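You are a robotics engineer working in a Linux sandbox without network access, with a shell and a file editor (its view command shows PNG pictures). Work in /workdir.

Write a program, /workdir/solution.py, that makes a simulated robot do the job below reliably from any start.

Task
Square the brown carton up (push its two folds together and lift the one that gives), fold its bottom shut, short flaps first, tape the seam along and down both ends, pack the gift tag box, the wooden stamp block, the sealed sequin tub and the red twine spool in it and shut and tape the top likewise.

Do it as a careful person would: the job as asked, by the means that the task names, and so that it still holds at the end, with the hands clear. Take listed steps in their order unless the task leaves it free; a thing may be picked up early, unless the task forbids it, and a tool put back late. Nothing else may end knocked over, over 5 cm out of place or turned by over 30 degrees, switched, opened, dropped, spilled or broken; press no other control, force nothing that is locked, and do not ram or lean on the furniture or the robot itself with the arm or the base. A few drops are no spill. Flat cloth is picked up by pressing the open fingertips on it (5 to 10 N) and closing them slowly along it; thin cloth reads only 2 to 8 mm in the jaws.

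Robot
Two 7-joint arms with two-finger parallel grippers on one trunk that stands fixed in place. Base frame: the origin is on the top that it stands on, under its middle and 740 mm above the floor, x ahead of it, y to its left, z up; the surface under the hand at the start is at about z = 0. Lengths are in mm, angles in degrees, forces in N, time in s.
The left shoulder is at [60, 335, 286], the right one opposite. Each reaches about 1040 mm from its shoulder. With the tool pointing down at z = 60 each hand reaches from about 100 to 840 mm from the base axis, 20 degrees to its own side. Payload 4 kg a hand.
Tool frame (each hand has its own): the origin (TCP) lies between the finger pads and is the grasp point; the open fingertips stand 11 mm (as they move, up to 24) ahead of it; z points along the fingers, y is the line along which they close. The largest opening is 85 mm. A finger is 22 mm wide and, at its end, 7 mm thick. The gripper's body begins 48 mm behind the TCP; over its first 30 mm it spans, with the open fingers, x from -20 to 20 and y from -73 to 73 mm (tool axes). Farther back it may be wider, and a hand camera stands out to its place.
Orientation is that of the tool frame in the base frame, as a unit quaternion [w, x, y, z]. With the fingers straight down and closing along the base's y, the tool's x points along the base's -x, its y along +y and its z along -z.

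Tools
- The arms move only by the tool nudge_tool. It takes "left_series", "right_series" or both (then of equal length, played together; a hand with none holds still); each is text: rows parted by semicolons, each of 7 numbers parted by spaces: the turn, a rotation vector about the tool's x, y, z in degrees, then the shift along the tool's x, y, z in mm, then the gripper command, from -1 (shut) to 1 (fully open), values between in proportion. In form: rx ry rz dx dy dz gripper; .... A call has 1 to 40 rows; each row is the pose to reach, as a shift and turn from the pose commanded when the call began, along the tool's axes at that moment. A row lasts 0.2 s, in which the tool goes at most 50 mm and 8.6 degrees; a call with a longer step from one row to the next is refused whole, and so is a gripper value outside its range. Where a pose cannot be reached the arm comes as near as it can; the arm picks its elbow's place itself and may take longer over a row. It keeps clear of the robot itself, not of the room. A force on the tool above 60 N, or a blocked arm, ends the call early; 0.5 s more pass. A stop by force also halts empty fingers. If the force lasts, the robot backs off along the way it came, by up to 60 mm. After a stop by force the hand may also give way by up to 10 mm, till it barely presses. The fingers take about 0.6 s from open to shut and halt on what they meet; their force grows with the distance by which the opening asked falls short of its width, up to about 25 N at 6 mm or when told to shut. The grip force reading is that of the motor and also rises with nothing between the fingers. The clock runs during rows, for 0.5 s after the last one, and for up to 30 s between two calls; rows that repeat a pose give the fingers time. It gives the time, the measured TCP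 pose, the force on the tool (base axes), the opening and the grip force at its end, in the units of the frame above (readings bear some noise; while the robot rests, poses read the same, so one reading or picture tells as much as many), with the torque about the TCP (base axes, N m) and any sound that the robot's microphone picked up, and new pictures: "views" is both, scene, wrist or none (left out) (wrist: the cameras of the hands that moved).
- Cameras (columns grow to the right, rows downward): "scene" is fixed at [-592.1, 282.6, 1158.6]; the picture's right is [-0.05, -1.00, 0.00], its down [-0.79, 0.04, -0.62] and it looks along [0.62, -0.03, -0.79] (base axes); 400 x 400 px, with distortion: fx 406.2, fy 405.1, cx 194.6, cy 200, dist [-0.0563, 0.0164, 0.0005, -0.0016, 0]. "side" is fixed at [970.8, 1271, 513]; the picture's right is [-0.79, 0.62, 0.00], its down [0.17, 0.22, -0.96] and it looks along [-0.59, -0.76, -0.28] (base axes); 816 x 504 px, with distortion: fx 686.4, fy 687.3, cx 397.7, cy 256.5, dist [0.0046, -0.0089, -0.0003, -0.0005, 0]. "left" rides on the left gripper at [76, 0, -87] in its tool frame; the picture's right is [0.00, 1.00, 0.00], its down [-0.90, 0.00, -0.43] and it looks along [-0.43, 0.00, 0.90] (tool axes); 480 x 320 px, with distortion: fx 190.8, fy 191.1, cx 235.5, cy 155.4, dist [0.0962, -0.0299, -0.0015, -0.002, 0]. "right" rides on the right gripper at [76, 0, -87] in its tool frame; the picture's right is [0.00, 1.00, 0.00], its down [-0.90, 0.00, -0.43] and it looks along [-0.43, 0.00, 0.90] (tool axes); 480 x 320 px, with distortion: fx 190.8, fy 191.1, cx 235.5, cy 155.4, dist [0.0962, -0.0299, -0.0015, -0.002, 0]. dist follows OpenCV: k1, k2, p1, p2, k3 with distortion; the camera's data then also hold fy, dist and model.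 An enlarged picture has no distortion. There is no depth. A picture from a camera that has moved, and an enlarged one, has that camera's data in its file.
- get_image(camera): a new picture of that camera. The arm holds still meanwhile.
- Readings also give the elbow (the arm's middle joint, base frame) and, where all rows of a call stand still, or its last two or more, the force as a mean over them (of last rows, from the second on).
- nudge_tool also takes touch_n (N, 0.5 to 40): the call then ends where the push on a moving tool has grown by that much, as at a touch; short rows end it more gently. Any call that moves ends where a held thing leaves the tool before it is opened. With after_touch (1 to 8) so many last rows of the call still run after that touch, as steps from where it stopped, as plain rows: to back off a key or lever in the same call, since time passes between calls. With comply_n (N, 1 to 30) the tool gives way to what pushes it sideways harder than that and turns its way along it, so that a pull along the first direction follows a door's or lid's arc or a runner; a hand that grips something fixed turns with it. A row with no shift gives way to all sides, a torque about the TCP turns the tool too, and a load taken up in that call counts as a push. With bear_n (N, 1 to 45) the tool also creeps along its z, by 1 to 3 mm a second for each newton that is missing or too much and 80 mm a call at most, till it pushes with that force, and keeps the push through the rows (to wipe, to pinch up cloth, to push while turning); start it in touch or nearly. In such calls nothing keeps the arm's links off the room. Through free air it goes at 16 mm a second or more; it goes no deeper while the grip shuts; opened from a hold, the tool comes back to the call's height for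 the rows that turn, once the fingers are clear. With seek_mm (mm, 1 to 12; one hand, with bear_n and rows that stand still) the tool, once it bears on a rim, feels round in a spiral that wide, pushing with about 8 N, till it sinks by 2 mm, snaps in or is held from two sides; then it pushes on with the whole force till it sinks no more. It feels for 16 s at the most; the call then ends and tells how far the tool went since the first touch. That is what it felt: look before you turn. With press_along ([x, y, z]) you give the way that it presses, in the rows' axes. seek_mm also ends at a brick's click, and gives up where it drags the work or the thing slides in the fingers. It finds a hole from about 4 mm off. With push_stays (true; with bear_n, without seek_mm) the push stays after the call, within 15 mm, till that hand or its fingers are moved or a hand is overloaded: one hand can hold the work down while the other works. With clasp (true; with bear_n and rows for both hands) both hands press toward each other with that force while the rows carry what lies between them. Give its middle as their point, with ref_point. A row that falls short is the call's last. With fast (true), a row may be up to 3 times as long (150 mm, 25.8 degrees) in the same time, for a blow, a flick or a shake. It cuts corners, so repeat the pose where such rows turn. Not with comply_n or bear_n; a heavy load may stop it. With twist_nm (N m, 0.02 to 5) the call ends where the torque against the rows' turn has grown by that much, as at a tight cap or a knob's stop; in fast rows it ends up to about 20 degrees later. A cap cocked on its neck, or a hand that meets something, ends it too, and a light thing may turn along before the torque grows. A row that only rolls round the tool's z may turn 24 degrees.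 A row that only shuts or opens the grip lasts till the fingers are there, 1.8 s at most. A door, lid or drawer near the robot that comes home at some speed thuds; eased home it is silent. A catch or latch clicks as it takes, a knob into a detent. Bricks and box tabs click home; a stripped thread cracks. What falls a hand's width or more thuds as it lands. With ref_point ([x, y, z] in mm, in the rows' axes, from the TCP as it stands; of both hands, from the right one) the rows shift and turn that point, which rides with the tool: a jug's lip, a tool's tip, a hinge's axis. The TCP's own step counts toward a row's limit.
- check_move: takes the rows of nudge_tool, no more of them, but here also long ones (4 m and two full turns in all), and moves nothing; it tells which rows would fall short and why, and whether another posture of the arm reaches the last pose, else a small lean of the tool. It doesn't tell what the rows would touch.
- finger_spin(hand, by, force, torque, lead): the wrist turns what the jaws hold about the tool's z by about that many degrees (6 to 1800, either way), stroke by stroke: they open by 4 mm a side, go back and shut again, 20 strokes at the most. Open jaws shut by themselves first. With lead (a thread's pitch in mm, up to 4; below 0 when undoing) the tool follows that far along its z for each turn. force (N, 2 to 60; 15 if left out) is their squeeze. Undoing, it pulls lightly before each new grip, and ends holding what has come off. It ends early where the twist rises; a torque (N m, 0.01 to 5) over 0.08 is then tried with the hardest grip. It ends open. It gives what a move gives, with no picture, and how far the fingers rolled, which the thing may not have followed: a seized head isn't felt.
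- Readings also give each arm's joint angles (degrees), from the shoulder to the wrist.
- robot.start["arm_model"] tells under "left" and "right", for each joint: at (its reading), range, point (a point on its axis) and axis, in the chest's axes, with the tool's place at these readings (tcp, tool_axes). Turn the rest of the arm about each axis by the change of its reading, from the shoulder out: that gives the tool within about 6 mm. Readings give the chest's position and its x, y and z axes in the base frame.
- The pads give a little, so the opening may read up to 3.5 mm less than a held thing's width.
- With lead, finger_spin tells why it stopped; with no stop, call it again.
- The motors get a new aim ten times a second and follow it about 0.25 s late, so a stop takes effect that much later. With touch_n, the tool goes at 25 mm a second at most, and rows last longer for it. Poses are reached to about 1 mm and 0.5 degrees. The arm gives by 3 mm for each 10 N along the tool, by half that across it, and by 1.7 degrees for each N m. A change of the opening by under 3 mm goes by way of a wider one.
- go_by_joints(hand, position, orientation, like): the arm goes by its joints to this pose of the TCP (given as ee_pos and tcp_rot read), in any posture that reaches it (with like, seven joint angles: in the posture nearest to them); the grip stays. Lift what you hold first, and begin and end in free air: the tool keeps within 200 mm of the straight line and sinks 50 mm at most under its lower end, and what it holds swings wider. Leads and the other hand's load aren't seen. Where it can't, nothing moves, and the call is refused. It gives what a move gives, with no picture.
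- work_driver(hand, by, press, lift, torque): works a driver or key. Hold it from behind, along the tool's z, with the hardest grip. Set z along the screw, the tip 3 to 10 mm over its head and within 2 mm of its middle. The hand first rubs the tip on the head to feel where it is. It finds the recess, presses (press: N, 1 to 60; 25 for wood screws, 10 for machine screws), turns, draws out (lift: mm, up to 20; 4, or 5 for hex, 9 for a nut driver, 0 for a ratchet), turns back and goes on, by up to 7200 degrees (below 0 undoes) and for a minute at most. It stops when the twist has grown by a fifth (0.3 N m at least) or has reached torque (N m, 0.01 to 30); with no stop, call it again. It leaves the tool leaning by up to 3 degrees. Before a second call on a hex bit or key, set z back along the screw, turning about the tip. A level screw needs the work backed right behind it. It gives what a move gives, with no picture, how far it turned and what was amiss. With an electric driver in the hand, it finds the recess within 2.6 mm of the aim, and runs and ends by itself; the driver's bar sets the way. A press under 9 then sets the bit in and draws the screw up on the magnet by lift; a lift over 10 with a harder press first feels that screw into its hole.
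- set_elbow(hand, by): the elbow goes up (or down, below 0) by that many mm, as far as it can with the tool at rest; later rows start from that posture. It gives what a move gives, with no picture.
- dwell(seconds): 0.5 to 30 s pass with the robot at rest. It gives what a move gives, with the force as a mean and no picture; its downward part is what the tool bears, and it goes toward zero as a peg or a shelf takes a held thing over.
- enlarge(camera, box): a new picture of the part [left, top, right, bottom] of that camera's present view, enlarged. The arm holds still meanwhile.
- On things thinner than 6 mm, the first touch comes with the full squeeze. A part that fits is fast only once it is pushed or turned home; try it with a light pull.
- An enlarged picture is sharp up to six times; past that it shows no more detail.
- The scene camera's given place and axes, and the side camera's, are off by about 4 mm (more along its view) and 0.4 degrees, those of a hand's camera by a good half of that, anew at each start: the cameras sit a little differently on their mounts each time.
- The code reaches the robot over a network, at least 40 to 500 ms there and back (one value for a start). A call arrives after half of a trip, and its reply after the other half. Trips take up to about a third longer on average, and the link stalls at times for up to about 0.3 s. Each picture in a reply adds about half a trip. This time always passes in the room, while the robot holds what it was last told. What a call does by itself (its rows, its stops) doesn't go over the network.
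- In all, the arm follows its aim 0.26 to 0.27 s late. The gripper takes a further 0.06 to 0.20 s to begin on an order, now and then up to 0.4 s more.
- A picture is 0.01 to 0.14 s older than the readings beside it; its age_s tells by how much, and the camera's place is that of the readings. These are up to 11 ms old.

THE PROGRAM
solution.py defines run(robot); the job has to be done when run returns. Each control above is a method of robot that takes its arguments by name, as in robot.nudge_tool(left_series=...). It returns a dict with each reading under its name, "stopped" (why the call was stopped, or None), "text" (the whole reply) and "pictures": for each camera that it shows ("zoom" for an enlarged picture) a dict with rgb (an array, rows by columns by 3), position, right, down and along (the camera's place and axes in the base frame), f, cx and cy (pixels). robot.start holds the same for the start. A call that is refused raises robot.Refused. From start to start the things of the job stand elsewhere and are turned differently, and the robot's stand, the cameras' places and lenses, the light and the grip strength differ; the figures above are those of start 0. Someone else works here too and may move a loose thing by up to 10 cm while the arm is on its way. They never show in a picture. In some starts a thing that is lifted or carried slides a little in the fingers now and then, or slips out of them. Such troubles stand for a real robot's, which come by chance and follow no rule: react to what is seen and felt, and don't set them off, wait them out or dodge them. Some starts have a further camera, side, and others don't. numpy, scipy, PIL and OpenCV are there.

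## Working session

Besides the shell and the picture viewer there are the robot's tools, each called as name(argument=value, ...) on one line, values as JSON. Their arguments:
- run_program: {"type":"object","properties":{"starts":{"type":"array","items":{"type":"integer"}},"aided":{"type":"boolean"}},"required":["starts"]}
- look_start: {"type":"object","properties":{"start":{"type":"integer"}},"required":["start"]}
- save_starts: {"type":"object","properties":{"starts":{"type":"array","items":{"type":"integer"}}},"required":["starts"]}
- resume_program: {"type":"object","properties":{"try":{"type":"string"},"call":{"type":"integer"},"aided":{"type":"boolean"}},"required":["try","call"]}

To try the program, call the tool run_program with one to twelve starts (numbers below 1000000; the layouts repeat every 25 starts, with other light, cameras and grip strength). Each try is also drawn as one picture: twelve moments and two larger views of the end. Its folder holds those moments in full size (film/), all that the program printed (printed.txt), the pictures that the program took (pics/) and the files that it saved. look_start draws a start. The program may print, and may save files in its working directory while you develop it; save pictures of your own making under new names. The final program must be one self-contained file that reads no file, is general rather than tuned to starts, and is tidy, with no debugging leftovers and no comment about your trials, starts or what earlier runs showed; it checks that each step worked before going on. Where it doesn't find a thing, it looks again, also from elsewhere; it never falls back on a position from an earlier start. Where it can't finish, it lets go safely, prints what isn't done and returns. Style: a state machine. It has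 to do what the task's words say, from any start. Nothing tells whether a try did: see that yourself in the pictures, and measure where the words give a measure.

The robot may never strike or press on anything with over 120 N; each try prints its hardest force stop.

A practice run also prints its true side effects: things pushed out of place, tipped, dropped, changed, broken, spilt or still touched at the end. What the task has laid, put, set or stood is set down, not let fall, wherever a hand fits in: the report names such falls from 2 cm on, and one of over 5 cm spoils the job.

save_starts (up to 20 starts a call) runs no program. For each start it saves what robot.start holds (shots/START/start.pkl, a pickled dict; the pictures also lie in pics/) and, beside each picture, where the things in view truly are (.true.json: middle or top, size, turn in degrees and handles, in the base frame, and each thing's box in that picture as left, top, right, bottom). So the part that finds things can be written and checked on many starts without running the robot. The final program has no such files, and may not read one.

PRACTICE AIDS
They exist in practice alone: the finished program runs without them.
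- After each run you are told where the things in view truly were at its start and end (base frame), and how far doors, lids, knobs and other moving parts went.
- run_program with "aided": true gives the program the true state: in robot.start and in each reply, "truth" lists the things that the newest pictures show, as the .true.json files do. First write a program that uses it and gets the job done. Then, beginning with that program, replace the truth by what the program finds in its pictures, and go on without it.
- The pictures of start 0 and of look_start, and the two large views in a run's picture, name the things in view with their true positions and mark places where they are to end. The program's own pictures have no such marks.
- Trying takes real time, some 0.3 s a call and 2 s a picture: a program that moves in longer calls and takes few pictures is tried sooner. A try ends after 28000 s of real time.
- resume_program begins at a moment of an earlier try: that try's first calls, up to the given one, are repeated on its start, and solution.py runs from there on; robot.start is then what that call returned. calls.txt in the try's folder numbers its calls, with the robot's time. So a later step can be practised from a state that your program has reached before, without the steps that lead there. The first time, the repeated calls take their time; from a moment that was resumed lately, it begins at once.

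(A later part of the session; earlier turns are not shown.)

View /workdir/dev/m.png

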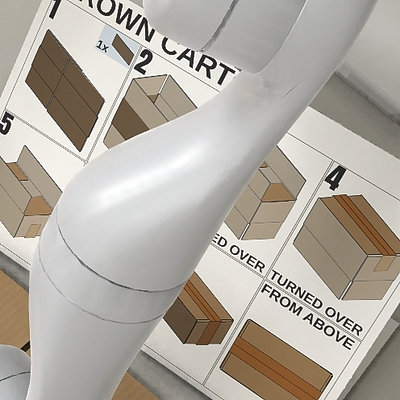

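```bash
cd /workdir && wc -l src/*.py && sed -n '1,40p' solution.py && sed -n '1,330p' src/g_job.py
```

```text
   210 src/a_geom.py
   216 src/b_arm.py
   262 src/c_rig.py
   133 src/d_things.py
   392 src/e_vision.py
   258 src/f_moves.py
  1054 src/g_job.py
  2525 total
"""Squares a flat carton up, shuts and tapes its bottom, packs four things in it and shuts and tapes its top.

The job is a state machine (class Job). Each state looks first, acts, checks what came of it and names the
next state. Lengths are in mm, angles in degrees, forces in N; places are in the robot's base frame.
"""
import collections
import functools
import itertools
import math
import re

import cv2
import numpy as np
from scipy.spatial.transform import Rotation


class Trouble(Exception):
    """A step did not go as it should."""


class NoWay(Trouble):
    """An arm cannot get to where it is wanted."""


# ---------------------------------------------------------------------------------------------- geometry

X, Y, UP = np.eye(3)
norm = np.linalg.norm


def vec(*values):
    return np.array(values, float)


def unit(v):
    return np.asarray(v, float) / norm(v)


def sin(degrees):
    return math.sin(math.radians(degrees))
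# ---------------------------------------------------------------------------------------------- skills

class Worker:
    """What is known of the things on the bench, and the looks and moves that the states are made of."""

    def __init__(self, robot):
        self.rig = Rig(robot)
        self.left, self.right = self.rig.left, self.rig.right
        self.bench = self.leaflet = self.leaflet_goal = self.carton = self.tray = self.tray_home = None
        self.gun = self.gun_home = self.gun_rest = self.hold = self.lost = None
        self.lie, self.side, self.handled, self.clearings = LIES_FLAT, 0, False, None
        self.goods, self.items = {item.name: item for item in ITEMS}, {}     # how each stands, and where
        self.stance, self.opened, self.flaps = 'flat', 0.0, (0, 0, 0, 0)

    @property
    def floor(self):
        return Floor(self.bench, self.leaflet, [self.left.chain.base, self.right.chain.base])

    def furnish(self):
        """Tells the planner where things were last seen. Till the leaflet is found, the hands keep high."""
        scenery = self.rig.scenery = {}
        self.rig.bench = self.bench
        if self.bench:
            scenery['room'] = room_solids(self.bench)
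        if self.leaflet:
            scenery['leaflet'] = leaflet_solids(self.leaflet)
        else:
            scenery['unseen'] = [Spot((0, 0), 0).block((150, 900), (-900, 900), (0, 260), 'unseen')]
        if self.carton and self.stance in STANCES:
            scenery['carton'] = carton_solids(self.carton, self.stance)
        if self.gun:
            scenery['gun'] = gun_solids(self.gun, self.lie)
        for name, spot in self.items.items():
            scenery[name] = item_solids(self.goods[name], spot)

    # ------------------------------------------------------------------ looking

    def look(self, what, views, find):
        """Looks for a thing, view after view. A view is a hand, what it aims at and a choice of poses for it."""
        rig = self.rig
        for hand, target, poses in views:
            number = rig.best(hand, [[pose] for pose in poses], enough=30, least=5, ignoring=('other arm',))
            if number is None:
                continue
            position, orientation, _ = pose = poses[number]
            try:
                self.reach(hand, [pose], sight=Rod(target, position + orientation @ HAND_CAMERA, 70, 'sight'))
            except NoWay:
                continue
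            sight = rig.sight(hand)
            self.mind_leaflet(sight)
            found = find(sight)
            if found:
                return found
        raise Trouble(f'cannot find the {what}')

    def views_of(self, target, distance, hand=None, side=None, lean=0):
        """Views down on target, the nearer free hand's first; then from other sides and from farther off."""
        hands = [hand] if hand else [hand for hand in (self.left, self.right) if hand.load is None]
        hands.sort(key=lambda hand: norm(hand.chain.base - target))
        views = []
        for (turn, more), hand in itertools.product(((0, 0), (90, 70), (-90, 130)), hands):
            first, home = bearing(hand.pose[1][:, 0]) if side is None else side, bearing(hand.chain.base - target)
            turns = (0, 180, 25, -25, 155, -155) if lean else (0, 45, -45, 90, -90, 135, -135, 180)
            poses = [view_from(target, distance + more, first + turn / (3 if lean else 1) + by, lean) for by in turns]
            poses += [view_from(target, distance + more, home + turn / 3, far) for far in (15, 30)]
            views.append((hand, target, poses))
        return views

    def views_round(self, first):
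        """Views of all the bench, beginning with the part nearest to that spot."""
        places = sorted((self.bench.at(*part) for part in BENCH_PARTS), key=lambda place: norm(place - first.centre))
        return [view for number, place in enumerate(places) for view in self.views_of(place, 390)[:1 if number else 4]]

    def mind_leaflet(self, sight):
        """Notes where the leaflet is, if the picture shows that it is no longer where it was."""
        if self.leaflet and Match(sight, leaflet_model, self.leaflet).share < .3:
            found = find_leaflet(sight, self.leaflet)
            if found and not found.spot.near(self.leaflet, 15, 4):
                self.leaflet = found.spot
                self.furnish()

    def look_at_leaflet(self):
        views = self.views_of(self.leaflet.at(y=60, z=100), 400, side=self.bench.yaw + 90)
        self.leaflet = self.look('leaflet', views, lambda sight: find_leaflet(sight, self.leaflet, 160)).spot
        self.furnish()

    def look_at_sleeve(self, angles=(0,)):
        """Sees where the carton lies, and by how much it is opened, which only a slanting view tells."""
        if any(angles):
            views = self.views_of(self.carton.at(-20, z=78), 400, side=self.carton.yaw, lean=22)
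        else:
            views = self.views_of(self.carton.at(-60), 400)
        found = self.look('carton', views, lambda sight: find_sleeve(sight, self.carton, angles=angles))
        self.carton, self.opened = found.spot, found.shape[0]
        return self.carton

    def look_at_carton(self, other_stance=None):
        """Sees where the squared carton is and how its flaps stand, or that it is in the other stance."""
        def find(sight):
            finds = [(find_carton(sight, self.carton, stance, flaps), stance) for stance, flaps in chances]
            return max((find for find in finds if find[0]), key=lambda find: find[0].share, default=None)

        chances = [(self.stance, [min(rests, key=lambda rest: abs(rest - angle))
                                  for angle, rests in zip(self.flaps, FLAP_RESTS)])]
        if other_stance:
            chances.append(other_stance)
        views = self.views_of(self.carton.at(z=STANCES[self.stance][2]), 310)
        found, self.stance = self.look('carton', views, find)
        self.carton, self.flaps = found.spot, tuple(found.shape)
        self.furnish()
        return self.carton

    def look_at_tray(self, wanted):
        """Sees where the tray is, and those of the wanted things that are on it or beside it."""
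        def find(sight):
            found = find_tray(sight, self.tray) or find_tray(sight)
            for item in wanted if found else ():
                seen = find_item(sight, item, found.spot, 170)
                if seen:
                    self.items[item.name] = seen.spot
            return found

        views = self.views_of(self.tray.centre, 400) if self.tray else []
        self.tray = self.look('tray', views + self.views_round(self.bench), find).spot
        self.furnish()
        return self.tray

    def look_for_gun(self, views):
        """Sees where the tape gun is and how it lies."""
        guess, self.gun = None if side_up(self.lie) else self.gun, None
        found = self.look('tape gun', views, lambda sight: find_gun(sight, guess, self.handled))
        self.gun, self.lie, self.clearings = found.spot, tuple(found.shape) or LIES_FLAT, None
        self.furnish()

    def look_at_gun(self, hand):
        grip, middle = (*placed(gun_frame(self.gun, LIES_FLAT), GUN_GRIP), OPEN), self.gun.at(100)
        views = [(hand, middle, [shifted(grip, UP * height - self.gun.x * back) for back in (30, 70, 110)])
                 for height in (190, 270)]
        self.look_for_gun(views * (not side_up(self.lie)) + self.views_of(middle, 400))

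    # ------------------------------------------------------------------ small moves

    def rest(self, hand, later=(), rather=()):
        """Takes the hand to where it hangs high, clear of the later solids and rather far from the others as well."""
        rig, chain, shape, obstacles = self.rig, hand.chain, hand.shape(), self.rig.obstacles(hand)
        q = hand.q + rig.rng.normal(size=(8000, 7)) * rig.rng.uniform(0, 50, (8000, 1))
        worth = np.full(len(q), -math.inf)
        positions, orientations, _, _ = chain.forward(q)
        hanging = (abs(positions[:, 2] - 400) < 110) & (orientations[:, 2, 2] < -.75)
        fit = hanging & hand.usual(q) & (chain.slack(q) > 12)
        if hand.load is not None:
            fit &= self.bench.local(positions)[:, :2].max(1) < -80
        for some in np.array_split(np.flatnonzero(fit), 20):
            gaps = chain.gaps(q[some], shape, [*rather, *later, *obstacles]).min(2)
            room, berth = gaps[len(rather):].min(0), gaps[:len(rather) + len(later)].min(0, initial=160)
            ways = np.linspace(hand.q, q[some], 6)[1:-1]
            barred = np.min([chain.clearance(way, shape, obstacles) for way in ways], 0, initial=0)
            gains = np.minimum(room, 50) + barred + .25 * berth - .15 * norm(q[some] - hand.q, axis=1)
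            worth[some] = np.where(room > 10, gains, -math.inf)
        best = worth.argmax()
        if worth[best] > -math.inf:
            rig.travel(hand, [(positions[best], orientations[best])], like=q[best])
        return worth[best] > -math.inf

    def reach(self, hand, poses, ignoring=(), sight=None, **options):
        """Takes the hand to the first of the poses, with the other arm out of their way and out of its sight."""
        rig, chain, other = self.rig, hand.chain, self.rig.other(hand)
        alone, together = (rig.rate(hand, poses, (*ignoring, *more), **options) for more in (['other arm'], []))

        def make_room():
            return any(self.rest(other, [chain.swept(chain.through(q, poses), hand.shape())] + [sight] * bool(sight),
                                 [chain.swept(np.linspace(hand.q, q, 12), hand.shape())]) for q, _ in alone[:12:3])

        cramped = alone and (not together or together[0][1] < min(alone[0][1] - 2, 35))
        if cramped or sight and other.chain.gaps(other.q, other.shape(), [sight])[0].min() < 0:
            make_room()
        try:
            rig.travel(hand, poses, ignoring=ignoring, **options)
        except NoWay:
            if not make_room():
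                raise
            rig.travel(hand, poses, ignoring=ignoring, **options)

    def reach_both(self, paths, ignoring=()):
        """Takes both hands to the first of their poses, in postures from which they can follow the rest together."""
        left, right = self.rig.pair(paths, ignoring)
        self.reach(self.left, paths[self.left][:1], ignoring, like=left)
        self.rig.travel(self.right, paths[self.right][:1], ignoring=(*ignoring, 'other arm'), like=right)

    def reach_flaps(self, poses_for):
        """Takes each hand over its flap. Its poses depend on its side, 1 for the left, and on its spin. Gives them."""
        paths = {}
        for hand, side in ((self.left, 1), (self.right, -1)):
            choices = [poses_for(side, spin) for spin in (0, 45, -45, 90, -90)]
            choices = [[shifted(poses[0], UP * 70), *poses] for poses in choices]
            paths[hand] = self.rig.choose(hand, choices, ignoring=('carton', 'other arm'))
        self.reach_both(paths, ('carton',))
        return paths

    def rise(self, hand, by):
        self.rig.go(hand, shifted(hand.pose, UP * by))

    def back_off(self, hand):
        """Lets go of what the fingers only pinch, and lifts the hand clear of all things."""
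        rig = self.rig
        if hand.load is None and hand.width > hand.opening + 1.5:
            rig.grip(hand, min(hand.width + 14, OPEN))
        solids = [solid for solid in sum(rig.scenery.values(), []) if solid.name != 'unseen']
        height = next((by for by in range(0, 300, 20) if hand.pose[0][2] + by > 110
                       and hand_room(shifted(hand.pose, UP * by), hand.width, solids) > 25), 100)
        ways = [[hand.pose, shifted(hand.pose, UP * height - hand.pose[1][:, 2] * back)] for back in (0, 40)]
        things = 'carton', 'handle', 'gun', 'leaflet', 'unseen', *self.items
        number = rig.best(hand, ways, enough=5, like=hand.q, ignoring=things)
        if height and number is not None:
            rig.go(hand, ways[number][1], touch_n=15)

    def feel_bench(self, hand, pose):
        """Lowers the fingertips to the bench under the pose, and leaves them just over it."""
        self.rig.go(hand, shifted(pose, UP * 8))
        if not self.rig.go(hand, shifted(pose, UP * -14), touch_n=2):
            raise Trouble('the fingertips do not meet the bench')
        self.rig.go(hand, shifted(hand.measured, UP * 1.5))

    def press(self, hand, direction, force, stiffness):
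        """Shifts the hand along direction till it pushes with about that force. Gives the shift."""
        total = 0.0
        for _ in range(6):
            missing = force + hand.force @ direction
            if abs(missing) < .2 * force:
                return total
            step = np.clip(missing / stiffness, -6, 6)
            pose = shifted(hand.pose, direction * step)
            self.rig.go(hand, pose, pose, pose, mm=3)
            total += step
        if -hand.force @ direction < .5 * force:
            raise Trouble(f'the {hand.name} hand meets nothing to press on')
        return total

    def set_down(self, hand, pose, depth):
        """Lowers the load through the pose till it stands, not just brushes something. Gives how far over the pose."""
        height = math.inf
        for _ in range(4):
            if not self.rig.go(hand, shifted(pose, UP * -depth), touch_n=4):
                return math.inf
            last, height = height, hand.measured[0][2] - pose[0][2]
            print('set', True, height)  # dev
            if abs(height) < 3 or height > last - 2:
                break
        return height

    def hold_down(self, hand, force):
        """Leaves the hand pressing down with that force while the other one works."""
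        self.rig.go(hand, *[hand.pose] * 8, bear_n=force, press_along=(-UP @ hand.pose[1]).tolist(), push_stays=True)
        if hand.force[2] < .6 * force:
            raise Trouble(f'the {hand.name} hand has no hold on the carton')

    def draw_flap(self, hand, poses):
        """Bears on a flap's edge at the first of the poses and draws it through the rest."""
        rig = self.rig
        rig.go(hand, shifted(poses[0], UP * 10))
        if not rig.go(hand, shifted(poses[0], UP * -10), touch_n=3):
            raise Trouble('the fingertips miss the edge of the flap')
        sink = hand.pose[0][2] - poses[0][0][2] - self.press(hand, -UP, 12, 2.5)
        rig.go(hand, *[shifted(pose, UP * sink) for pose in poses], mm=4)

    # ------------------------------------------------------------------ sliding and carrying

    def reach_to_slide(self, hands, way, grips, ignoring):
        """Takes a hand over one of the grips on a thing. Gives it and its poses as far along the way as it can go."""
        for count, hand in itertools.product(range(len(way), 1, -2), hands):
            choices = []
            for grip in grips:
                poses = [grip_pose(spot, *grip) for spot in way[:count]]
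                choices.append([shifted(poses[0], UP * 110), *poses, shifted(poses[-1], UP * 110)])
            number = self.rig.best(hand, choices, enough=12, least=4, ignoring=('other arm', *ignoring))
            if number is not None:
                self.reach(hand, choices[number], ignoring=ignoring)
                return hand, choices[number][1:-1]
        raise Trouble('no hand can slide it')

    def drag(self, hands, way, points):
        """Slides the carton along the way, pressing on it at one of the points."""
        rig = self.rig
        grips = [(point, turn, OPEN) for point, turn in itertools.product(points, (0, -45, -90, 45, 180, 135))]
        hand, poses = self.reach_to_slide(hands, way, grips, ('carton',))
        if not rig.go(hand, shifted(poses[0], UP * -8), touch_n=6) or hand.pose[0][2] > poses[0][0][2] + 22:
            raise Trouble('the fingertips do not meet the carton where it was seen')
        rig.go(hand, *[hand.pose] * 4, bear_n=10)
        sunk = UP * (hand.pose[0][2] - poses[0][0][2])
        try:
            rig.go(hand, *[shifted(pose, sunk) for pose in poses[1:]], mm=15, deg=3, bear_n=10)
        finally:
            self.carton = slid_to(way, poses, hand.pose)
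            self.furnish()
        self.rise(hand, 110)

    @staticmethod
    def item_ways(item, spot):
        """The hand's ways down on an item that stands there, those with the least turn toward the carton first."""
        facing = bearing(packing_poses(STATION, item, item.place)[0][1][:, 0])
        sides = sorted(spot.yaw + np.arange(0, 360, item.symmetry or 30), key=lambda side: abs(wrap(side - facing)))
        grips = [(*item.grip(Spot(spot.centre, side), TRAY_FLOOR), item.size[1] + 16) for side in sides]
        return [[shifted(grip, UP * 110), grip] for grip in grips]

    def slide_tray(self, goal):
        """Pinches the tray's rim and slides the tray to goal."""
        rig, hand, tray = self.rig, self.left, self.tray
        carton = self.carton.outline(*(FLAT if self.stance == 'flat' else STANDING))
        way = self.floor.way(TRAY, tray, goal, [carton, *self.floor.posts])
        pull = unit(tray.local(goal.centre) + 1e-6)
        half_x, half_y = TRAY[0][1] - 2, TRAY[1][1] - 2
        rim = [(side * half_x, y, 90) for side in (1, -1) for y in np.linspace(-110, 110, 9)]
        rim += [(x, side * half_y, 0) for side in (1, -1) for x in np.linspace(-70, 70, 5)]
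        rim.sort(key=lambda point: abs(point[0] * pull[1] - point[1] * pull[0]) - .2 * (point[:2] @ pull[:2]))
        solids = [solid for name in self.items for solid in rig.scenery[name]]
        grips = [((x, y, TRAY_FLOOR + 2.5), turn + flip, 24) for x, y, turn in rim for flip in (0, 180)]
        grips = [grip for least, most in ((11, math.inf), (3, 11)) for grip in grips
                 if least < hand_room(grip_pose(tray, *grip), 24, solids) <= most]
        _, poses = self.reach_to_slide([hand], way, grips, tuple(self.items))
        rig.go(hand, shifted(poses[0], UP * 70))
        if rig.go(hand, poses[0], touch_n=8) and hand.pose[0][2] > poses[0][0][2] + 3:
            raise Trouble('the fingers land on something beside the rim')
        rig.grip(hand, SHUT)
        if not 1.2 < hand.width < 9:
            raise Trouble('the rim is not in the fingers')
        try:
            rig.go(hand, *[pose[:2] for pose in poses[1:]], mm=12, deg=3)
        finally:
            self.tray = slid_to(way, poses, hand.pose)
```

```bash
cd /workdir && sed -n '330,720p' src/g_job.py
```

```text
            self.tray = slid_to(way, poses, hand.pose)
            self.items = {name: self.tray.along_with(tray, spot) for name, spot in self.items.items()}
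            self.furnish()
        rig.grip(hand, 24)
        self.rise(hand, 110)

    def carry_carton(self, stance):
        """Lifts the carton between the fingertips and sets it down at the station, in that stance.

        To roll it by a quarter turn about its length, both hands spin about their own axes.
        """
        rig, hands, carton = self.rig, (self.left, self.right), self.carton
        spin = SPIN * (stance != self.stance)
        low, down = STANCES[self.stance][0], STANCES[stance][0]
        high = ROLL_HEIGHT if spin else low + 12
        drift = ROLL_DRIFT * bool(spin)
        goal, firsts, paths = STATION.moved(*-drift[:2]), [], {}

        def play(*stops, **options):
            poses = [[clasp_pose(spot, side, height, first + turn, gap) for spot, height, turn, gap in stops]
                     for side, first in zip((1, -1), firsts)]
            return rig.move(dict(zip(hands, poses)), **options)

        def squeeze():
            return (self.left.force - self.right.force) @ carton.x / 2

        way = [(carton, low + 110, 0, 30), (carton, low, 0, 18), (carton, low, 0, 0), (carton, high, 0, 0)]
        way += [(goal, high, turn, 0) for turn in sweep(0, spin * 1.08, 8)]
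        way += [(goal, down, spin, 0), (goal, down, spin, 20), (goal, down + 110, spin, 40)]
        for hand, side in zip(hands, (1, -1)):
            starts = (-55, -45, -70, -85, -100) if spin else (0, 45, -45, 90, -90)
            choices = [[clasp_pose(spot, side, height, first + turn, gap) for spot, height, turn, gap in way]
                       for first in starts]
            paths[hand] = rig.choose(hand, choices, ignoring=('carton', 'other arm'))
            firsts.append(next(first for first, poses in zip(starts, choices) if poses is paths[hand]))
        self.reach_both(paths, ('carton',))
        if play(way[1], touch_n=5):
            raise Trouble('the hands land on the carton')
        gap = -1.0
        for _ in range(5):
            play((carton, low, 0, gap), mm=5)
            if squeeze() > 6.5:
                break
            gap -= min(3.0, (8 - squeeze()) / 2)
        else:
            raise Trouble('the hands find no hold on the carton')
        self.carton = STATION
        play((carton, high, 0, gap), *[(goal, high, turn, gap) for turn in sweep(0, spin, 8)], mm=15)
        for _ in range(2 * bool(spin and squeeze() > 3)):
            tilt = find_tilt(rig.sight(self.left), STATION, high + drift[2], stance)
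            print('tilt', tilt, 'spin', spin, 'squeeze', squeeze())  # dev
            if abs(tilt) < 1.5:
                break
            spin = min(spin - tilt * SPIN / 90, SPIN * 1.08)
            play((goal, high, spin, gap))
        if squeeze() > 3:
            high = down - drift[2] - 6
            play((goal, high + 16, spin, gap), mm=15)
            play((goal, high, spin, gap), mm=4)
        play((goal, high, spin, 20), mm=5)
        play((goal, high + 110, spin, 40))

    # ------------------------------------------------------------------ handling the tape gun

    def work_area(self):
        return [STATION.outline((-170, 170), (-130, 150)), self.tray.outline(*TRAY)]

    def gun_way(self, hand, hold, spot, lie, least):
        """The hand's way up from the gun that lies so at that spot, or None if no way leaves that much room."""
        if norm(spot.centre - hand.chain.base) > 680:
            return None
        ways = gun_lifts(spot, lie, hold)[:1 if least > 0 else None]
        bench = self.bench.block(*BENCH, (-200, -12), 'bench')
        ignoring = ('handle', 'other arm') if spot is self.gun else ('handle', 'gun', 'other arm')
        number = self.rig.best(hand, ways, least, least, ignoring=ignoring, shape=hand_balls(52), later=[bench])
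        return None if number is None else ways[number]

    def within_reach(self, hand, spot):
        return bool(self.gun_way(hand, GUN_GRIP, spot, LIES_FLAT, -10))

    def gun_place(self, hand, side, hold):
        """Where the hand is to lay the gun: where it belongs, or else where it is easily taken up again."""
        goal, lie = self.gun_rest or self.gun_home, GUN_TURNED[side]
        if not side and self.gun_way(hand, hold, goal, lie, -10):
            return goal
        self.clearings = self.clearings or self.floor.clearings(GUN_ROLLING, goal, self.work_area())
        rests, takers = lie if side_up(lie) else LIES_FLAT, (self.left, self.right)
        return next((spot for spot in self.clearings if self.gun_way(hand, hold, spot, lie, 10)
                     and any(self.gun_way(taker, GUN_GRIP, spot, rests, 15) for taker in takers)), None)

    def gun_grasps(self, hands):
        """Each hand, side of the gun and lean with which it can be taken up and laid down again, the best first."""
        upper, offered = side_up(self.lie), []
        grasps = [(0, 36), (0, 20)] * bool(upper) + [(upper, lean) for lean in (50, 25, 0)]
        for least, (side, lean), hand in itertools.product((10, 0, -10) if upper else (-10,), grasps, hands):
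            if (hand, side, lean) not in offered and (side == upper or least >= 0) \
                    and self.gun_way(hand, gun_hold(side, lean), self.gun, self.lie, least) \
                    and self.gun_place(hand, side, gun_hold(side)):
                offered.append((hand, side, lean))
                yield offered[-1]

    def lift_gun(self, hand, side=0, lean=50):
        """Takes the gun up. Its weight turns it in the fingers till the handle rests on the palm."""
        rig, lifts = self.rig, gun_lifts(self.gun, self.lie, gun_hold(side, lean))
        grip = lifts[0][0]
        near = shifted(grip, UP * 50 if side == side_up(self.lie) else grip[1][:, 2] * -50)
        way = [(*shifted(near, UP * 60), 52), near, grip, shifted(grip, UP * 160)]
        self.reach(hand, way, ignoring=('handle', 'gun'))
        if not self.handled and self.gun.near(self.gun_home, 40, 15):
            self.gun_home = self.gun
        self.handled = True
        rig.go(hand, near)
        if rig.go(hand, grip, touch_n=8) and norm(hand.pose[0] - grip[0]) > 6:
            raise Trouble('the fingers land on the tape gun')
        rig.grip(hand, SHUT)
        if abs(hand.width - HANDLE[side % 2]) > 5:
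            raise Trouble('the handle is not in the fingers')
        self.side, self.hold, self.gun = side, gun_hold(side), None
        hand.load, hand.weight = gun_in_hand(self.hold), GUN_WEIGHT
        self.furnish()
        rig.go(hand, *rig.choose(hand, lifts, enough=15, least=-30, like=hand.q)[1:], mm=15)
        if side:
            rig.wait(3)
            self.gun_has_slid(hand)

    def gun_has_slid(self, hand):
        """Sees how the gun sits in the fingers, and notes it if that has changed."""
        hold = find_hold(self.rig.sight(hand), hand.measured, self.side, self.hold)
        if not hold or norm((ROLLER - hold[0]) @ hold[1] - (ROLLER - self.hold[0]) @ self.hold[1]) < 11:
            return False
        hand.load, self.hold = gun_in_hand(hold), hold
        return True

    def lay_gun(self, hand):
        """Lays the gun down: flat, or as near to that as the hand's hold on it allows."""
        rig, lie, spot = self.rig, GUN_TURNED[self.side], self.gun_place(hand, self.side, self.hold)
        if not spot:
            raise NoWay('there is no room for the tape gun')
        ways, tipped = [way[::-1] for way in gun_lifts(spot, lie, self.hold)], bool(self.side)
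        later = [self.bench.block(*BENCH, (-200, -25), 'bench')] * tipped
        *down, grip = rig.choose(hand, ways, enough=15, least=-30, ignoring=('other arm',), later=later)
        self.reach(hand, down + [grip] * tipped, later=later)
        rig.go(hand, *down[1:], touch_n=15)
        rig.go(hand, shifted(grip, UP * -50), touch_n=3 if tipped else 5)
        hand.load, hand.weight, self.hold, self.gun, self.lie = None, 0.0, None, spot, lie
        rig.grip(hand, 52)
        away = shifted(hand.pose, hand.pose[1][:, 2] * -70 * tipped)
        rig.go(hand, away, shifted(away, UP * 110), mm=20 if tipped else 45)
        self.furnish()


# ---------------------------------------------------------------------------------------------- the job

class Job(Worker):
    """The state machine. Each state is a method that returns the name of the next one."""

    # How often a state may be entered before the job has got any further.
    VISITS = collections.defaultdict(lambda: 8, review=32, survey=4, seek_gun=4, seek_item=3)

    def __init__(self, robot):
        super().__init__(robot)
        self.done = []
        self.tilt, self.aside, self.former, self.parking = 0, None, None, None
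        self.slides, self.strokes, self.unchecked = 0, 0, False

    def run(self, state='survey'):
        visits = collections.Counter()
        while state:
            stage = state, self.stance, len(self.done)
            visits[stage] += 1
            if visits[stage] > self.VISITS[state]:
                state = 'give_up'
            try:
                state = self.enter(state)
            except Trouble as trouble:
                print(f'{state}: {trouble}')
                state = 'recover'

    def enter(self, state):
        return getattr(self, state)()

    def to_pack(self):
        return [item for item in self.goods.values() if item.name not in self.done]

    def leaflet_in_way(self):
        places = [STATION.outline(*STANDING)] + ([self.tray_home.outline(*TRAY)] if 'top' in self.done else [])
        return any(apart(place, self.leaflet.outline(*LEAFLET))
                   < min(apart(place, self.leaflet_goal.outline(*LEAFLET)) - 10, 40) for place in places)

    # ------------------------------------------------------------------ states: deciding and recovering

    def review(self):
        """Sees what has come of the carton, and names the step that is due."""
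        if self.hold:
            return 'put_gun_down'
        if self.left.load is not None:
            return 'stow'
        if not self.leaflet:
            return 'survey'
        if self.stance in STANCES and 'top' not in self.done:
            self.look_at_carton(self.former)
            self.former = None
        if self.leaflet_in_way():
            return 'shift_leaflet'
        if not self.gun:
            return 'seek_gun'
        step = self.due()
        astray = step != 'take_gun' and not self.gun.near(self.gun_rest or self.gun_home, 30, 15)
        return 'bring_gun' if astray or side_up(self.lie) else step

    def due(self):
        if 'top' in self.done:
            return 'make_way'
        if self.unchecked:
            return 'check_tape'
        if self.stance == 'flat':
            return 'clear_tray'
        if self.stance not in SHUTTING or SHUTTING[self.stance] in self.done:
            return 'roll'
        if not self.carton.near(STATION, 22, 9):
            return 'centre_carton'
        if self.stance == 'upright' and self.to_pack():
            return 'seek_item' if self.lost else 'pick'
        if min(self.flaps[:2]) < 55:
            return 'splay_long' if 3.5 < max(self.flaps[2:]) < 30 else 'fold_short'
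        return 'fold_long' if min(self.flaps[2:]) < 35 else 'take_gun'

    def recover(self):
        """After trouble: gets the hands clear, and sees whether the leaflet still stands where it did."""
        for hand in (self.left, self.right):
            if hand.load is not None and hand.width < EMPTY:
                self.lost = Spot(hand.measured[0] + hand.measured[1] @ hand.load[:, :3].mean(0), 0)
                hand.load, hand.weight, self.hold = None, 0.0, None
            self.back_off(hand)
        if self.leaflet and self.left.load is None and self.right.load is None:
            self.look_at_leaflet()
        return 'review'

    def give_up(self):
        """Sets down what the hands hold, takes them clear and tells what is left."""
        for hand in (self.left, self.right):
            try:
                if hand.weight:
                    self.lay_gun(hand)
                elif hand.load is not None:
                    self.rig.go(hand, shifted(hand.pose, -UP * hand.pose[0][2]), touch_n=4)
                    hand.load = None
                self.back_off(hand)
            except Trouble as trouble:
                print(f'giving up: {trouble}')
        steps_left = [text for step, text in STEPS.items() if step not in self.done]
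        print('Not done:', '; '.join(steps_left))

    def finish(self):
        self.rest(self.left)
        self.rest(self.right)
        print('The carton is packed, shut and taped.')

    # ------------------------------------------------------------------ states: getting ready

    def survey(self):
        """Finds the bench, then the leaflet, the flat carton and the tray on it."""
        left, feet = self.left, vec(self.left.chain.base, self.right.chain.base)
        self.furnish()
        self.rise(left, max(0, 380 - left.pose[0][2]))
        if not self.bench:
            views = self.views_of(feet[0] + vec(360, 90, 0), 530, left, 100)
            self.bench = self.look('bench', views, lambda sight: find_bench(sight, feet)).spot
            self.furnish()
        middle = self.bench.moved(np.mean(BENCH[0]), np.mean(BENCH[1]))
        views = self.views_of(middle.at(y=90), 520, left, middle.yaw + 90) + self.views_round(middle.moved(y=-10))
        seen = {}

        def find(sight):
            for name, finder in (('leaflet', find_leaflet), ('carton', find_sleeve)):
                seen[name] = seen.get(name) or finder(sight, middle, 330)
            return all(seen.values())

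        self.look('leaflet and the carton', views, find)
        self.leaflet, self.carton = seen['leaflet'].spot, seen['carton'].spot
        self.leaflet_goal = leaflet_place(self.leaflet)
        self.furnish()
        return 'review'

    def shift_leaflet(self):
        """Pinches the leaflet's board and slides it to where it leaves room for the work."""
        rig, leaflet, goal = self.rig, self.leaflet, self.leaflet_goal
        choices = [[(grip[0] - grip[1][:, 2] * 48, grip[1], 44), grip, end, shifted(end, end[1][:, 2] * -48)]
                   for grip, end in zip(leaflet_grips(leaflet), leaflet_grips(goal))]
        options = [(hand, rig.best(hand, choices, least=4, ignoring=('leaflet', 'other arm')))
                   for hand in (self.right, self.left)]
        hand, number = next((option for option in options if option[1] is not None), (None, None))
        if hand is None:
            raise NoWay('no hand can take hold of the leaflet')
        _, grip, end, away = choices[number]
        self.reach(hand, choices[number], ignoring=('leaflet',))
        if rig.go(hand, grip, touch_n=3):
            raise Trouble('the fingers land on the leaflet')
        rig.grip(hand, SHUT)
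        print('board', hand.width, hand.force)  # dev
        rig.go(hand, end, mm=6, deg=2)
        print('board', hand.width, hand.force)  # dev
        rig.grip(hand, 44)
        rig.go(hand, away, mm=15)
        self.leaflet = goal
        self.furnish()
        self.look_at_leaflet()
        return 'review'

    def seek_gun(self):
        views = self.views_of(self.lost.centre, 390) if self.lost else []
        self.look_for_gun(views + self.views_round(self.lost or self.bench.moved(BENCH[0][0])))
        self.gun_home, self.lost = self.gun_home or self.gun, None
        return 'review'

    def clear_tray(self):
        """Slides the tray out of the way of the work, until it is seen to be."""
        def suits(goal):
            return all(self.rig.best(self.left, self.item_ways(self.goods[name], goal.along_with(tray, spot)), 8, 8,
                                     ignoring=('other arm', *self.items), later=carton_solids(STATION, 'upright'))
                       is not None for name, spot in self.items.items())

        tray = self.look_at_tray(ITEMS)
        self.tray_home = self.tray_home or tray
        if not self.parking or not self.parking.near(tray, 25, 8):
            self.parking = self.floor.parking(tray, self.carton, suits)
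        if self.parking.near(tray, 25, 8):
            return 'place_flat'
        self.slide_tray(self.parking)
        return 'clear_tray'

    def place_flat(self):
        """Slides the flat carton to where there is room to open it, until it is seen to be there."""
        flat = self.look_at_sleeve((0, 30, 55, 80) if self.opened > 8 else (0,))
        if self.leaflet_in_way():
            return 'shift_leaflet'
        goal = self.floor.flat_place()
        close = flat.near(goal, 12 + 3 * self.slides, 2 + 2 * self.slides)
        if self.opened > 8 or close and apart(flat.outline(*FLAT), self.floor.leaflet) > 5:
            return 'square_up'
        way, self.slides = self.floor.flat_way(flat, goal, [self.tray.outline(*TRAY)]), self.slides + 1
        points = (-60, 0), (-160, 0), (20, 0), (70, 0), (0, -70), (0, 70), (70, -70), (-160, -70), (-160, 70)
        self.drag((self.right, self.left), way, [(x, y, 8) for x, y in points])
        return 'place_flat'

    # ------------------------------------------------------------------ states: the carton

    def square_up(self):
        """Pushes the folds together, lifts the one that gives and folds the carton past square, as it springs back."""
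        rig, left, right, flat = self.rig, self.left, self.right, self.carton
        slide = np.clip(flat.local(STATION.at(x=55))[0], -135, 0)
        ajar = self.opened * (self.opened > 8)
        route = [(ajar, 0, 0), (40, 0, 0), (58, 20, .2 * slide), (90, 38, .4 * slide),
                 (FOLD_PAST, FOLD_PAST - 88, slide)]
        if ajar:
            route[1:] = [(ajar + 24, 3, 0), *[stage for stage in route if stage[0] > ajar + 34]]
        lowering = [fold_poses(flat, 116, tipped, slide)[0] for tipped in sweep(34, 1, 3)]
        start = fold_poses(flat, *route[0])
        over = [shifted(pose, flat.x * side * 14 + UP * 130) for pose, side in zip(start, (1, -1))]
        end = lowering[-1], shifted(fold_poses(flat, 116, 36, slide)[1], flat.x * -50)
        self.reach_both(dict(zip((left, right), zip(over, *[fold_poses(flat, *stage) for stage in route], end))))
        self.feel_bench(left, shifted(start[0], flat.x * 14))
        if ajar:
            rig.go(right, shifted(start[1], flat.x * -14), mm=15)
        else:
            self.feel_bench(right, shifted(start[1], flat.x * -14))
        rig.go(left, shifted(left.pose, flat.x * -14), mm=6)
        if not rig.go(right, shifted(right.pose, flat.x * 40), touch_n=2 if ajar else 6):
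            raise Trouble('the fingertips do not meet the fold')
        flat, self.opened = flat.moved(x=BITE), 45

        def follow(*corners):
            stages = np.concatenate([np.linspace(a, b, int(np.abs(np.subtract(b, a)).max() / 4) + 2)[1:]
                                     for a, b in zip(corners, corners[1:])])
            rig.move(dict(zip((left, right), zip(*[fold_poses(flat, *stage, BITE) for stage in stages]))))

        if not ajar:
            low = right.pose
            rig.go(right, *[low] * 10, shifted(low, UP * 54), mm=3, bear_n=33, press_along=(flat.x @ low[1]).tolist())
            follow((22, 0, 0), route[1])
            if -right.force @ flat.x > 24:
                raise Trouble('the fold did not give')
            del route[0]
        self.carton = flat.moved(x=slide / 2)
        follow(*route)
        if -right.force @ flat.x < 3:
            raise Trouble('the carton has slipped from between the hands')
        rig.wait(6)
        follow(route[-1], (116, 36, slide))
        lowering = [shifted(pose, flat.x * BITE) for pose in lowering]
        rig.move({left: lowering, right: steps(right.pose, shifted(right.pose, flat.x * -50), len(lowering))})
```

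```bash
cd /workdir && sed -n '720,1100p' src/g_job.py
```

```text
        rig.move({left: lowering, right: steps(right.pose, shifted(right.pose, flat.x * -50), len(lowering))})
        rig.move({left: [shifted(left.pose, flat.x * x + UP * up) for x, up in ((25, 15), (60, 180))],
                  right: [shifted(right.pose, flat.x * x + UP * up) for x, up in ((-10, 10), (-25, 50))]}, mm=25)
        self.carton = flat.moved(x=slide)
        return 'check_square'

    def check_square(self):
        self.rig.scenery['carton'] = carton_solids(self.carton, 'tube')
        sleeve = self.look_at_sleeve((88, 60))
        print('opened', self.opened)  # dev
        if self.opened < 66:
            return 'square_up'
        self.carton, self.stance = sleeve.moved(x=-SHORT_WALL / 2 * cos(self.opened)), 'tube'
        self.done.append('square')
        self.furnish()
        return 'roll'

    def roll(self):
        """Turns the carton on by a quarter turn about its length."""
        stances = list(STANCES)
        after = stances[stances.index(self.stance) + 1]
        former, self.former = (self.stance, (90,) * 4 if self.stance == 'bottom up' else (0,) * 4), (after, (0,) * 4)
        self.carry_carton(after)
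        self.stance, self.flaps, self.former = after, (0,) * 4, former
        self.furnish()
        return 'review'

    def centre_carton(self):
        self.carry_carton(self.stance)
        self.furnish()
        return 'review'

    def splay_long(self):
        """Bends both long flaps outward at once, so that the short ones pass between them."""
        middle, first = STANCES[self.stance][0], np.clip(max(self.flaps[2:]), 0, 25) + 20
        paths = self.reach_flaps(lambda side, spin: splay_poses(self.carton, middle, side, spin, first))
        if not self.rig.move(paths, mm=10, touch_n=12):
            self.rig.wait(4)
        self.rig.move({hand: [shifted(hand.pose, UP * 70)] for hand in paths}, mm=20)
        self.look_at_carton()
        return 'fold_short'

    def fold_short(self):
        """Folds both short flaps in at once, so that the carton stays where it is."""
        rig, hands = self.rig, (self.left, self.right)
        carton, middle, last = self.carton, STANCES[self.stance][0], SHORT_FLAP_PAST[self.stance]
        paths = self.reach_flaps(lambda side, spin: short_flap_poses(carton, middle, side, spin, last))
        jammed = rig.move(paths, mm=20, touch_n=12)
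        if not jammed:
            rig.wait(7)
            self.flaps = (81, 81, *self.flaps[2:])
        rig.move({hand: [shifted(hand.pose, UP * up + carton.x * side * out) for up, out in ((50, 15), (120, 90))]
                  for hand, side in zip(hands, (1, -1))}, mm=20)
        if jammed:
            self.look_at_carton()
        return 'splay_long' if jammed else 'review'

    def fold_long(self):
        """The left hand holds the short flaps down till the right has folded a long flap over them; then the other."""
        rig, left, right = self.rig, self.left, self.right
        carton, middle, back = self.carton, STANCES[self.stance][0], self.flaps[3]
        standing = back < 35
        choices = []
        for x, lean, camera in itertools.product((-55, -75), (-115, -150), (-90, 90)):
            orientation = leaning(heading(carton.yaw + lean), 16, camera=heading(carton.yaw + camera))
            edge = edge_poses(carton, middle, x, orientation, back, 42) if standing else []
            over = long_flap_poses(carton, middle, -1, x, orientation, 55 if standing else 35, 68)
            choices.append([shifted([*edge, *over][0], UP * 40), *edge, *over])
        poses = rig.choose(right, choices, ignoring=('carton', 'other arm'), enough=12)
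        if standing:
            above, astride = astride_pose(carton, middle, 105), astride_pose(carton, middle, -10)
            posture, _ = rig.pair({left: [above, astride, astride], right: [*poses[:2], poses[-1]]}, ('carton',))
            self.reach(left, [above, astride], ignoring=('carton',), like=posture)
            rig.go(left, astride_pose(carton, middle, 45))
            rig.go(left, astride, mm=10)
            poses = rig.choose(right, choices, ignoring=('carton',), enough=12)
            rig.travel(right, poses, ignoring=('carton', 'other hand'))
            self.draw_flap(right, poses[1:-4])
        else:
            self.reach(right, poses, ignoring=('carton',))
        rig.go(right, *poses[-4 if standing else 1:], mm=6)
        self.flaps = (*self.flaps[:3], 53)
        if standing:
            self.rise(left, 115)
        x = carton.local(right.pose[0] + right.pose[1][:, 2] * tip_reach(SHUT))[0]
        rig.go(right, *long_flap_poses(carton, middle, -1, x, right.pose[1], 70, 92))
        self.press(right, -UP, 12, 2)
        front = long_flap_poses(carton, middle, 1, -5, leaning(carton.x, 25), min(self.flaps[2], 45) - 26, 92)
        rig.travel(left, [shifted(front[0], UP * 55), *front], ignoring=('carton', 'other hand'))
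        rig.go(left, *front, mm=20)
        self.flaps = 81, 81, 53, 53
        self.press(left, -UP, 8, 2)
        rig.wait(5)
        rig.move({hand: [shifted(hand.pose, UP * 30 + carton.y * side * 25),
                         shifted(hand.pose, UP * 100 + (carton.x * 50 + carton.y * 25) * side)]
                  for hand, side in ((left, 1), (right, -1))}, mm=20)
        return 'review'

    # ------------------------------------------------------------------ states: taping

    def stroke_tilt(self, hold):
        """How far back the tape gun has to tilt for the left arm to run it over the carton, or None if it cannot."""
        strokes = [stroke_poses(self.carton, STANCES[self.stance][0] + LID, tilt, hold) for tilt in range(9)]
        return self.rig.best(self.left, strokes, enough=9, least=0, ignoring=('carton', 'other arm'),
                             like=STROKE_POSTURES, shape=np.r_[hand_balls(HANDLE[0]), gun_in_hand(hold)])

    def take_gun(self):
        """The left hand takes the tape gun up, once it lies within its reach."""
        if self.stroke_tilt(GUN_GRIP) is None:
            return 'centre_carton'
        if not self.within_reach(self.left, self.gun):
            if not self.within_reach(self.left, self.gun_rest or self.gun_home):
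                self.gun_rest = self.floor.nearest_free(GUN, HANDOVER, self.work_area())
            return 'bring_gun'
        self.look_at_gun(self.left)
        if side_up(self.lie):
            return 'bring_gun'
        self.lift_gun(self.left)
        return 'hold_seam'

    def bring_gun(self):
        """Takes the tape gun up to lay it where it belongs, within the other hand's reach, or the right way up."""
        goal = self.gun_rest or self.gun_home
        hands = sorted((self.left, self.right), key=lambda hand: not self.within_reach(hand, goal))
        self.look_at_gun(hands[0])
        for hand, side, lean in self.gun_grasps(hands):
            try:
                self.lift_gun(hand, side, lean)
                return 'put_gun_down'
            except NoWay:
                if hand.weight:
                    raise
                self.back_off(hand)
        raise NoWay('no hand can take the tape gun up')

    def hold_seam(self):
        """The left hand brings the gun to the carton, and the right one presses both long flaps down."""
        rig, hand = self.rig, self.right
        carton, lid = self.look_at_carton(), STANCES[self.stance][0] + LID
        self.tilt = self.stroke_tilt(self.hold)
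        if self.tilt is None:
            return 'put_gun_down'
        stroke = stroke_poses(carton, lid, self.tilt, self.hold)
        print('tilt', self.tilt)  # dev
        self.reach(self.left, stroke, ignoring=('carton',), like=STROKE_POSTURES)
        if self.gun_has_slid(self.left):
            return 'hold_seam'
        choices = [[seam_pose(carton, lid + 100, OPEN), seam_pose(carton, lid, 30),
                    *[aside_pose(carton, lid + height, lean, turn) for height in (25, 0)]]
                   for lean, turn in ((25, 0), (25, 30), (25, 60), (20, 45), (20, 70))]
        later = [self.left.chain.swept(self.left.chain.through(self.left.q, stroke[:-1]), self.left.shape())]
        poses = rig.choose(hand, choices, enough=10, ignoring=('carton', 'other arm'), later=later)
        self.aside = poses[-1]
        rig.travel(hand, poses, ignoring=('carton', 'other arm'), later=later)
        rig.go(hand, seam_pose(carton, lid + 55, OPEN))
        rig.go(hand, *[seam_pose(carton, lid + height, opening)
                       for height, opening in zip(np.linspace(50, -4, 12), np.linspace(OPEN, 34, 12))])
        self.hold_down(hand, 24)
        return 'tape'

    def tape(self):
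        """Runs the gun up one end wall, along the seam and down the other end wall, and cuts the tape."""
        rig, left, right, carton = self.rig, self.left, self.right, self.carton
        lid = STANCES[self.stance][0] + LID
        wall, top = HALF_LENGTH + ROLLER_RADIUS, lid + ROLLER_RADIUS

        def roller(*points, **options):
            return rig.go(left, *[roller_pose(carton, *point, self.tilt, self.hold) for point in points], **options)

        rig.heard.clear()
        roller((-wall - 14, lid - TAIL, -36))
        if not roller((-wall + 22, lid - TAIL, -36), touch_n=3):
            raise Trouble('the roller does not meet the carton')
        near = (left.pose[0] - roller_pose(carton, 0, lid - TAIL, -36, self.tilt, self.hold)[0]) @ carton.x
        touch = near
        near += self.press(left, carton.x, 8, .8)
        print('wall', touch, near)  # dev
        roller((near, lid - 5, -30), (near, top, -26), (near + 9, top, -22), mm=5, deg=2)
        top -= self.press(left, -UP, 10, 3.5)
        roller((-65, top, -10), mm=5, deg=2)
        print('top', top - lid, rig.heard)  # dev
        if 'rip' not in rig.heard:
            raise Trouble('the tape does not take')

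        rig.go(right, shifted(right.measured, UP * 25), shifted(self.aside[:2], UP * 25))
        rig.grip(right, SHUT)
        rig.go(right, shifted(self.aside, UP * -6), mm=8)
        self.hold_down(right, 24)

        far = near + 2 * wall - 6
        roller((0, top, 0), mm=8, deg=3)
        rig.elbow_to(left, STROKE_ELBOW)
        roller((50, top, 10), (far - 14, top, 40), mm=8, deg=3)
        roller((far - 3, top, 45), (far, lid, 48), (far - 3, lid - 8, 48), mm=4, deg=3)
        far -= 3
        far -= self.press(left, -carton.x, 9, .9)
        print('far', far, rig.heard)  # dev
        roller((far, lid - TAIL, 48), mm=5)
        roller((far + 3, lid - TAIL, 32), deg=3)
        roller((far + 45, lid - 35, 35), (far + 70, lid + 50, 35), mm=20)
        print(rig.heard)  # dev
        rig.go(right, shifted(right.pose, UP * 25), shifted(right.pose, UP * 80 - carton.x * 70))
        self.flaps, self.strokes, self.unchecked = (81, 81, 90, 90), self.strokes + 1, True
        self.reach(left, [roller_pose(carton, -150, lid + 70, -15, self.tilt, self.hold)], like=STROKE_POSTURES)
        return 'put_gun_down'

    def put_gun_down(self):
        hand = self.left if self.left.weight else self.right
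        self.lay_gun(hand)
        self.look_at_gun(hand)
        return 'review'

    def check_tape(self):
        """Looks at each end of the carton: the tape has to lie along the seam and down the end wall."""
        carton, lid = self.carton, STANCES[self.stance][0] + LID
        sound = min(self.flaps[2:]) > 75
        for hand, side in ((self.left, 1), (self.right, -1)):
            corner = carton.at(side * HALF_LENGTH, 0, lid)
            seam = carton.place([(side * x, 0, lid + 2) for x in range(0, 105, 8)])
            tail = carton.place([(side * (HALF_LENGTH + 2), 0, lid - down) for down in range(8, 37, 4)])
            poses = [view_from(corner, distance, carton.yaw + 90 - side * turn, lean)
                     for lean, turn, distance in itertools.product((30, 20), (90, 65, 115), (250, 200))]
            sight = self.look('end of the carton', [(hand, corner, poses)], lambda sight: sight)
            print('taped', side, [taped(sight, points, carton.y * 48) for points in (seam, tail)])  # dev
            sound = sound and all(taped(sight, points, carton.y * 48) for points in (seam, tail))
        self.unchecked = False
        if not sound:
            print(f'check_tape: the tape is not seen all along the {SHUTTING[self.stance]} seam and down its ends')
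        if sound or self.strokes > 2 and min(self.flaps[2:]) > 75:
            self.done.append(SHUTTING[self.stance])
            self.strokes, self.gun_rest = 0, None if 'top' in self.done else self.gun_rest
        return 'review'

    # ------------------------------------------------------------------ states: packing and tidying

    def seek_item(self):
        """Looks for the next thing, which has fallen or is not where it was. If it fell into the carton, it stays."""
        item, inside = next(item for item in ITEMS if item.name not in self.done), self.carton.outline(*STANDING)
        others = inside, self.gun.outline(*GUN), self.leaflet.outline((-200, 200), (-55, 90))

        def possible(point):
            return self.bench.local(point)[:2].max() < -15 and all(apart(disc(point, 1), other) > 0 for other in others)

        def seen(views):
            return self.look(item.name, views, lambda sight: find_fallen(sight, item, possible))

        over_carton = apart(disc(self.lost.centre, 10), inside) < 0
        views = self.views_of(self.lost.centre, 400)[:2] + self.views_round(self.lost)[:1 if over_carton else None]
        try:
            found, _ = seen(views)
            found, self.goods[item.name] = seen(self.views_of(found.spot.at(z=40), 300))
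            self.items[item.name] = found.spot
        except Trouble:
            if not over_carton:
                raise
            self.done.append(item.name)
        self.lost = None
        self.furnish()
        return 'review'

    def pick(self):
        """Takes the next thing up from the tray."""
        rig, hand, item = self.rig, self.left, self.to_pack()[0]
        guess = self.lost = self.items.get(item.name) or self.tray
        views = self.views_of(guess.at(z=item.size[2]), 260, hand)
        spot = self.look(item.name, views, lambda sight: find_item(sight, item, guess, 200)).spot
        self.items[item.name] = spot
        self.furnish()
        names, ways = tuple(self.items), self.item_ways(item, spot)
        others = [solid for name in ('carton', *names) if name != item.name for solid in rig.scenery[name]]
        ways.sort(key=lambda way: -min(8, hand_room(way[1], way[1][2], others)) // 2)
        above, grip = rig.choose(hand, ways, ignoring=(*names, 'other arm'), enough=12)
        self.reach(hand, [above, grip], ignoring=names)
        seen = find_item(rig.sight(hand), item, spot)
        if not seen or not seen.spot.near(spot, 8):
            return 'pick'
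        grip = shifted(grip, (seen.spot.centre - spot.centre) * .7)
        rig.go(hand, shifted(grip, UP * 55))
        if rig.go(hand, grip, touch_n=6) and hand.pose[0][2] > grip[0][2] + 7:
            raise Trouble(f'the fingers land on something beside the {item.name}')
        rig.grip(hand, SHUT)
        print('width', hand.width)  # dev
        if abs(hand.width - item.size[1]) > 6:
            raise Trouble(f'the {item.name} is not in the fingers')
        hand.load, self.lost = item.in_hand(), None
        del self.items[item.name]
        self.furnish()
        rig.go(hand, above[:2], mm=25)
        return 'stow'

    def stow(self):
        """Sets the thing that the left hand holds down in the carton."""
        rig, hand, item = self.rig, self.left, self.to_pack()[0]
        places = [(item.place + by, SLID) for by in (0, -5, 4)]
        places += [(x, CEILING - FLOOR - item.support - item.size[2]) for x in (item.place, -20, 20, -70, 70)
                   if abs(x) + item.size[0] / 2 < HALF_LENGTH]
        for place, leeway in places:
            over, inside, near, down = packing_poses(self.carton, item, place)
            self.reach(hand, [over, inside, near, down], ignoring=('carton',), shape=hand_balls(item.size[1]))
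            rig.go(hand, inside, near, touch_n=6)
            height = self.set_down(hand, down, 14 + item.support)
            if height < leeway:
                break
            rig.go(hand, shifted(hand.pose, UP * 20), over, mm=25)
            if height > LID:
                self.look_at_carton()
        else:
            raise Trouble(f'the {item.name} does not come to stand')
        hand.load = None
        rig.grip(hand, item.size[1] + 12)
        rig.go(hand, shifted(hand.pose, UP * 45), inside, over, mm=25)
        self.done.append(item.name)
        return 'review'

    def make_way(self):
        """Slides the finished carton off the tray's own place, until it is seen to be."""
        carton, tray = self.look_at_carton(), self.tray.outline(*TRAY)
        lane = hull(np.r_[tray, self.tray_home.outline(*TRAY)])
        goal = carton if apart(carton.outline(*STANDING), lane) > 3 else self.floor.siding(carton, lane)
        if goal.near(carton, 8, 8):
            return 'return_tray'
        way = self.floor.way(STANDING, carton, goal, [tray, *self.floor.posts])
        self.drag((self.left, self.right), way, [(x, 0, 2 * LID + 3) for x in (0, 40, -40)])
        return 'make_way'

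    def return_tray(self):
        if self.look_at_tray([]).near(self.tray_home, 15, 8):
            self.done.append('tidy')
            return 'finish'
        self.slide_tray(self.tray_home)
        return 'return_tray'


def run(robot):
    Job(robot).run()
```

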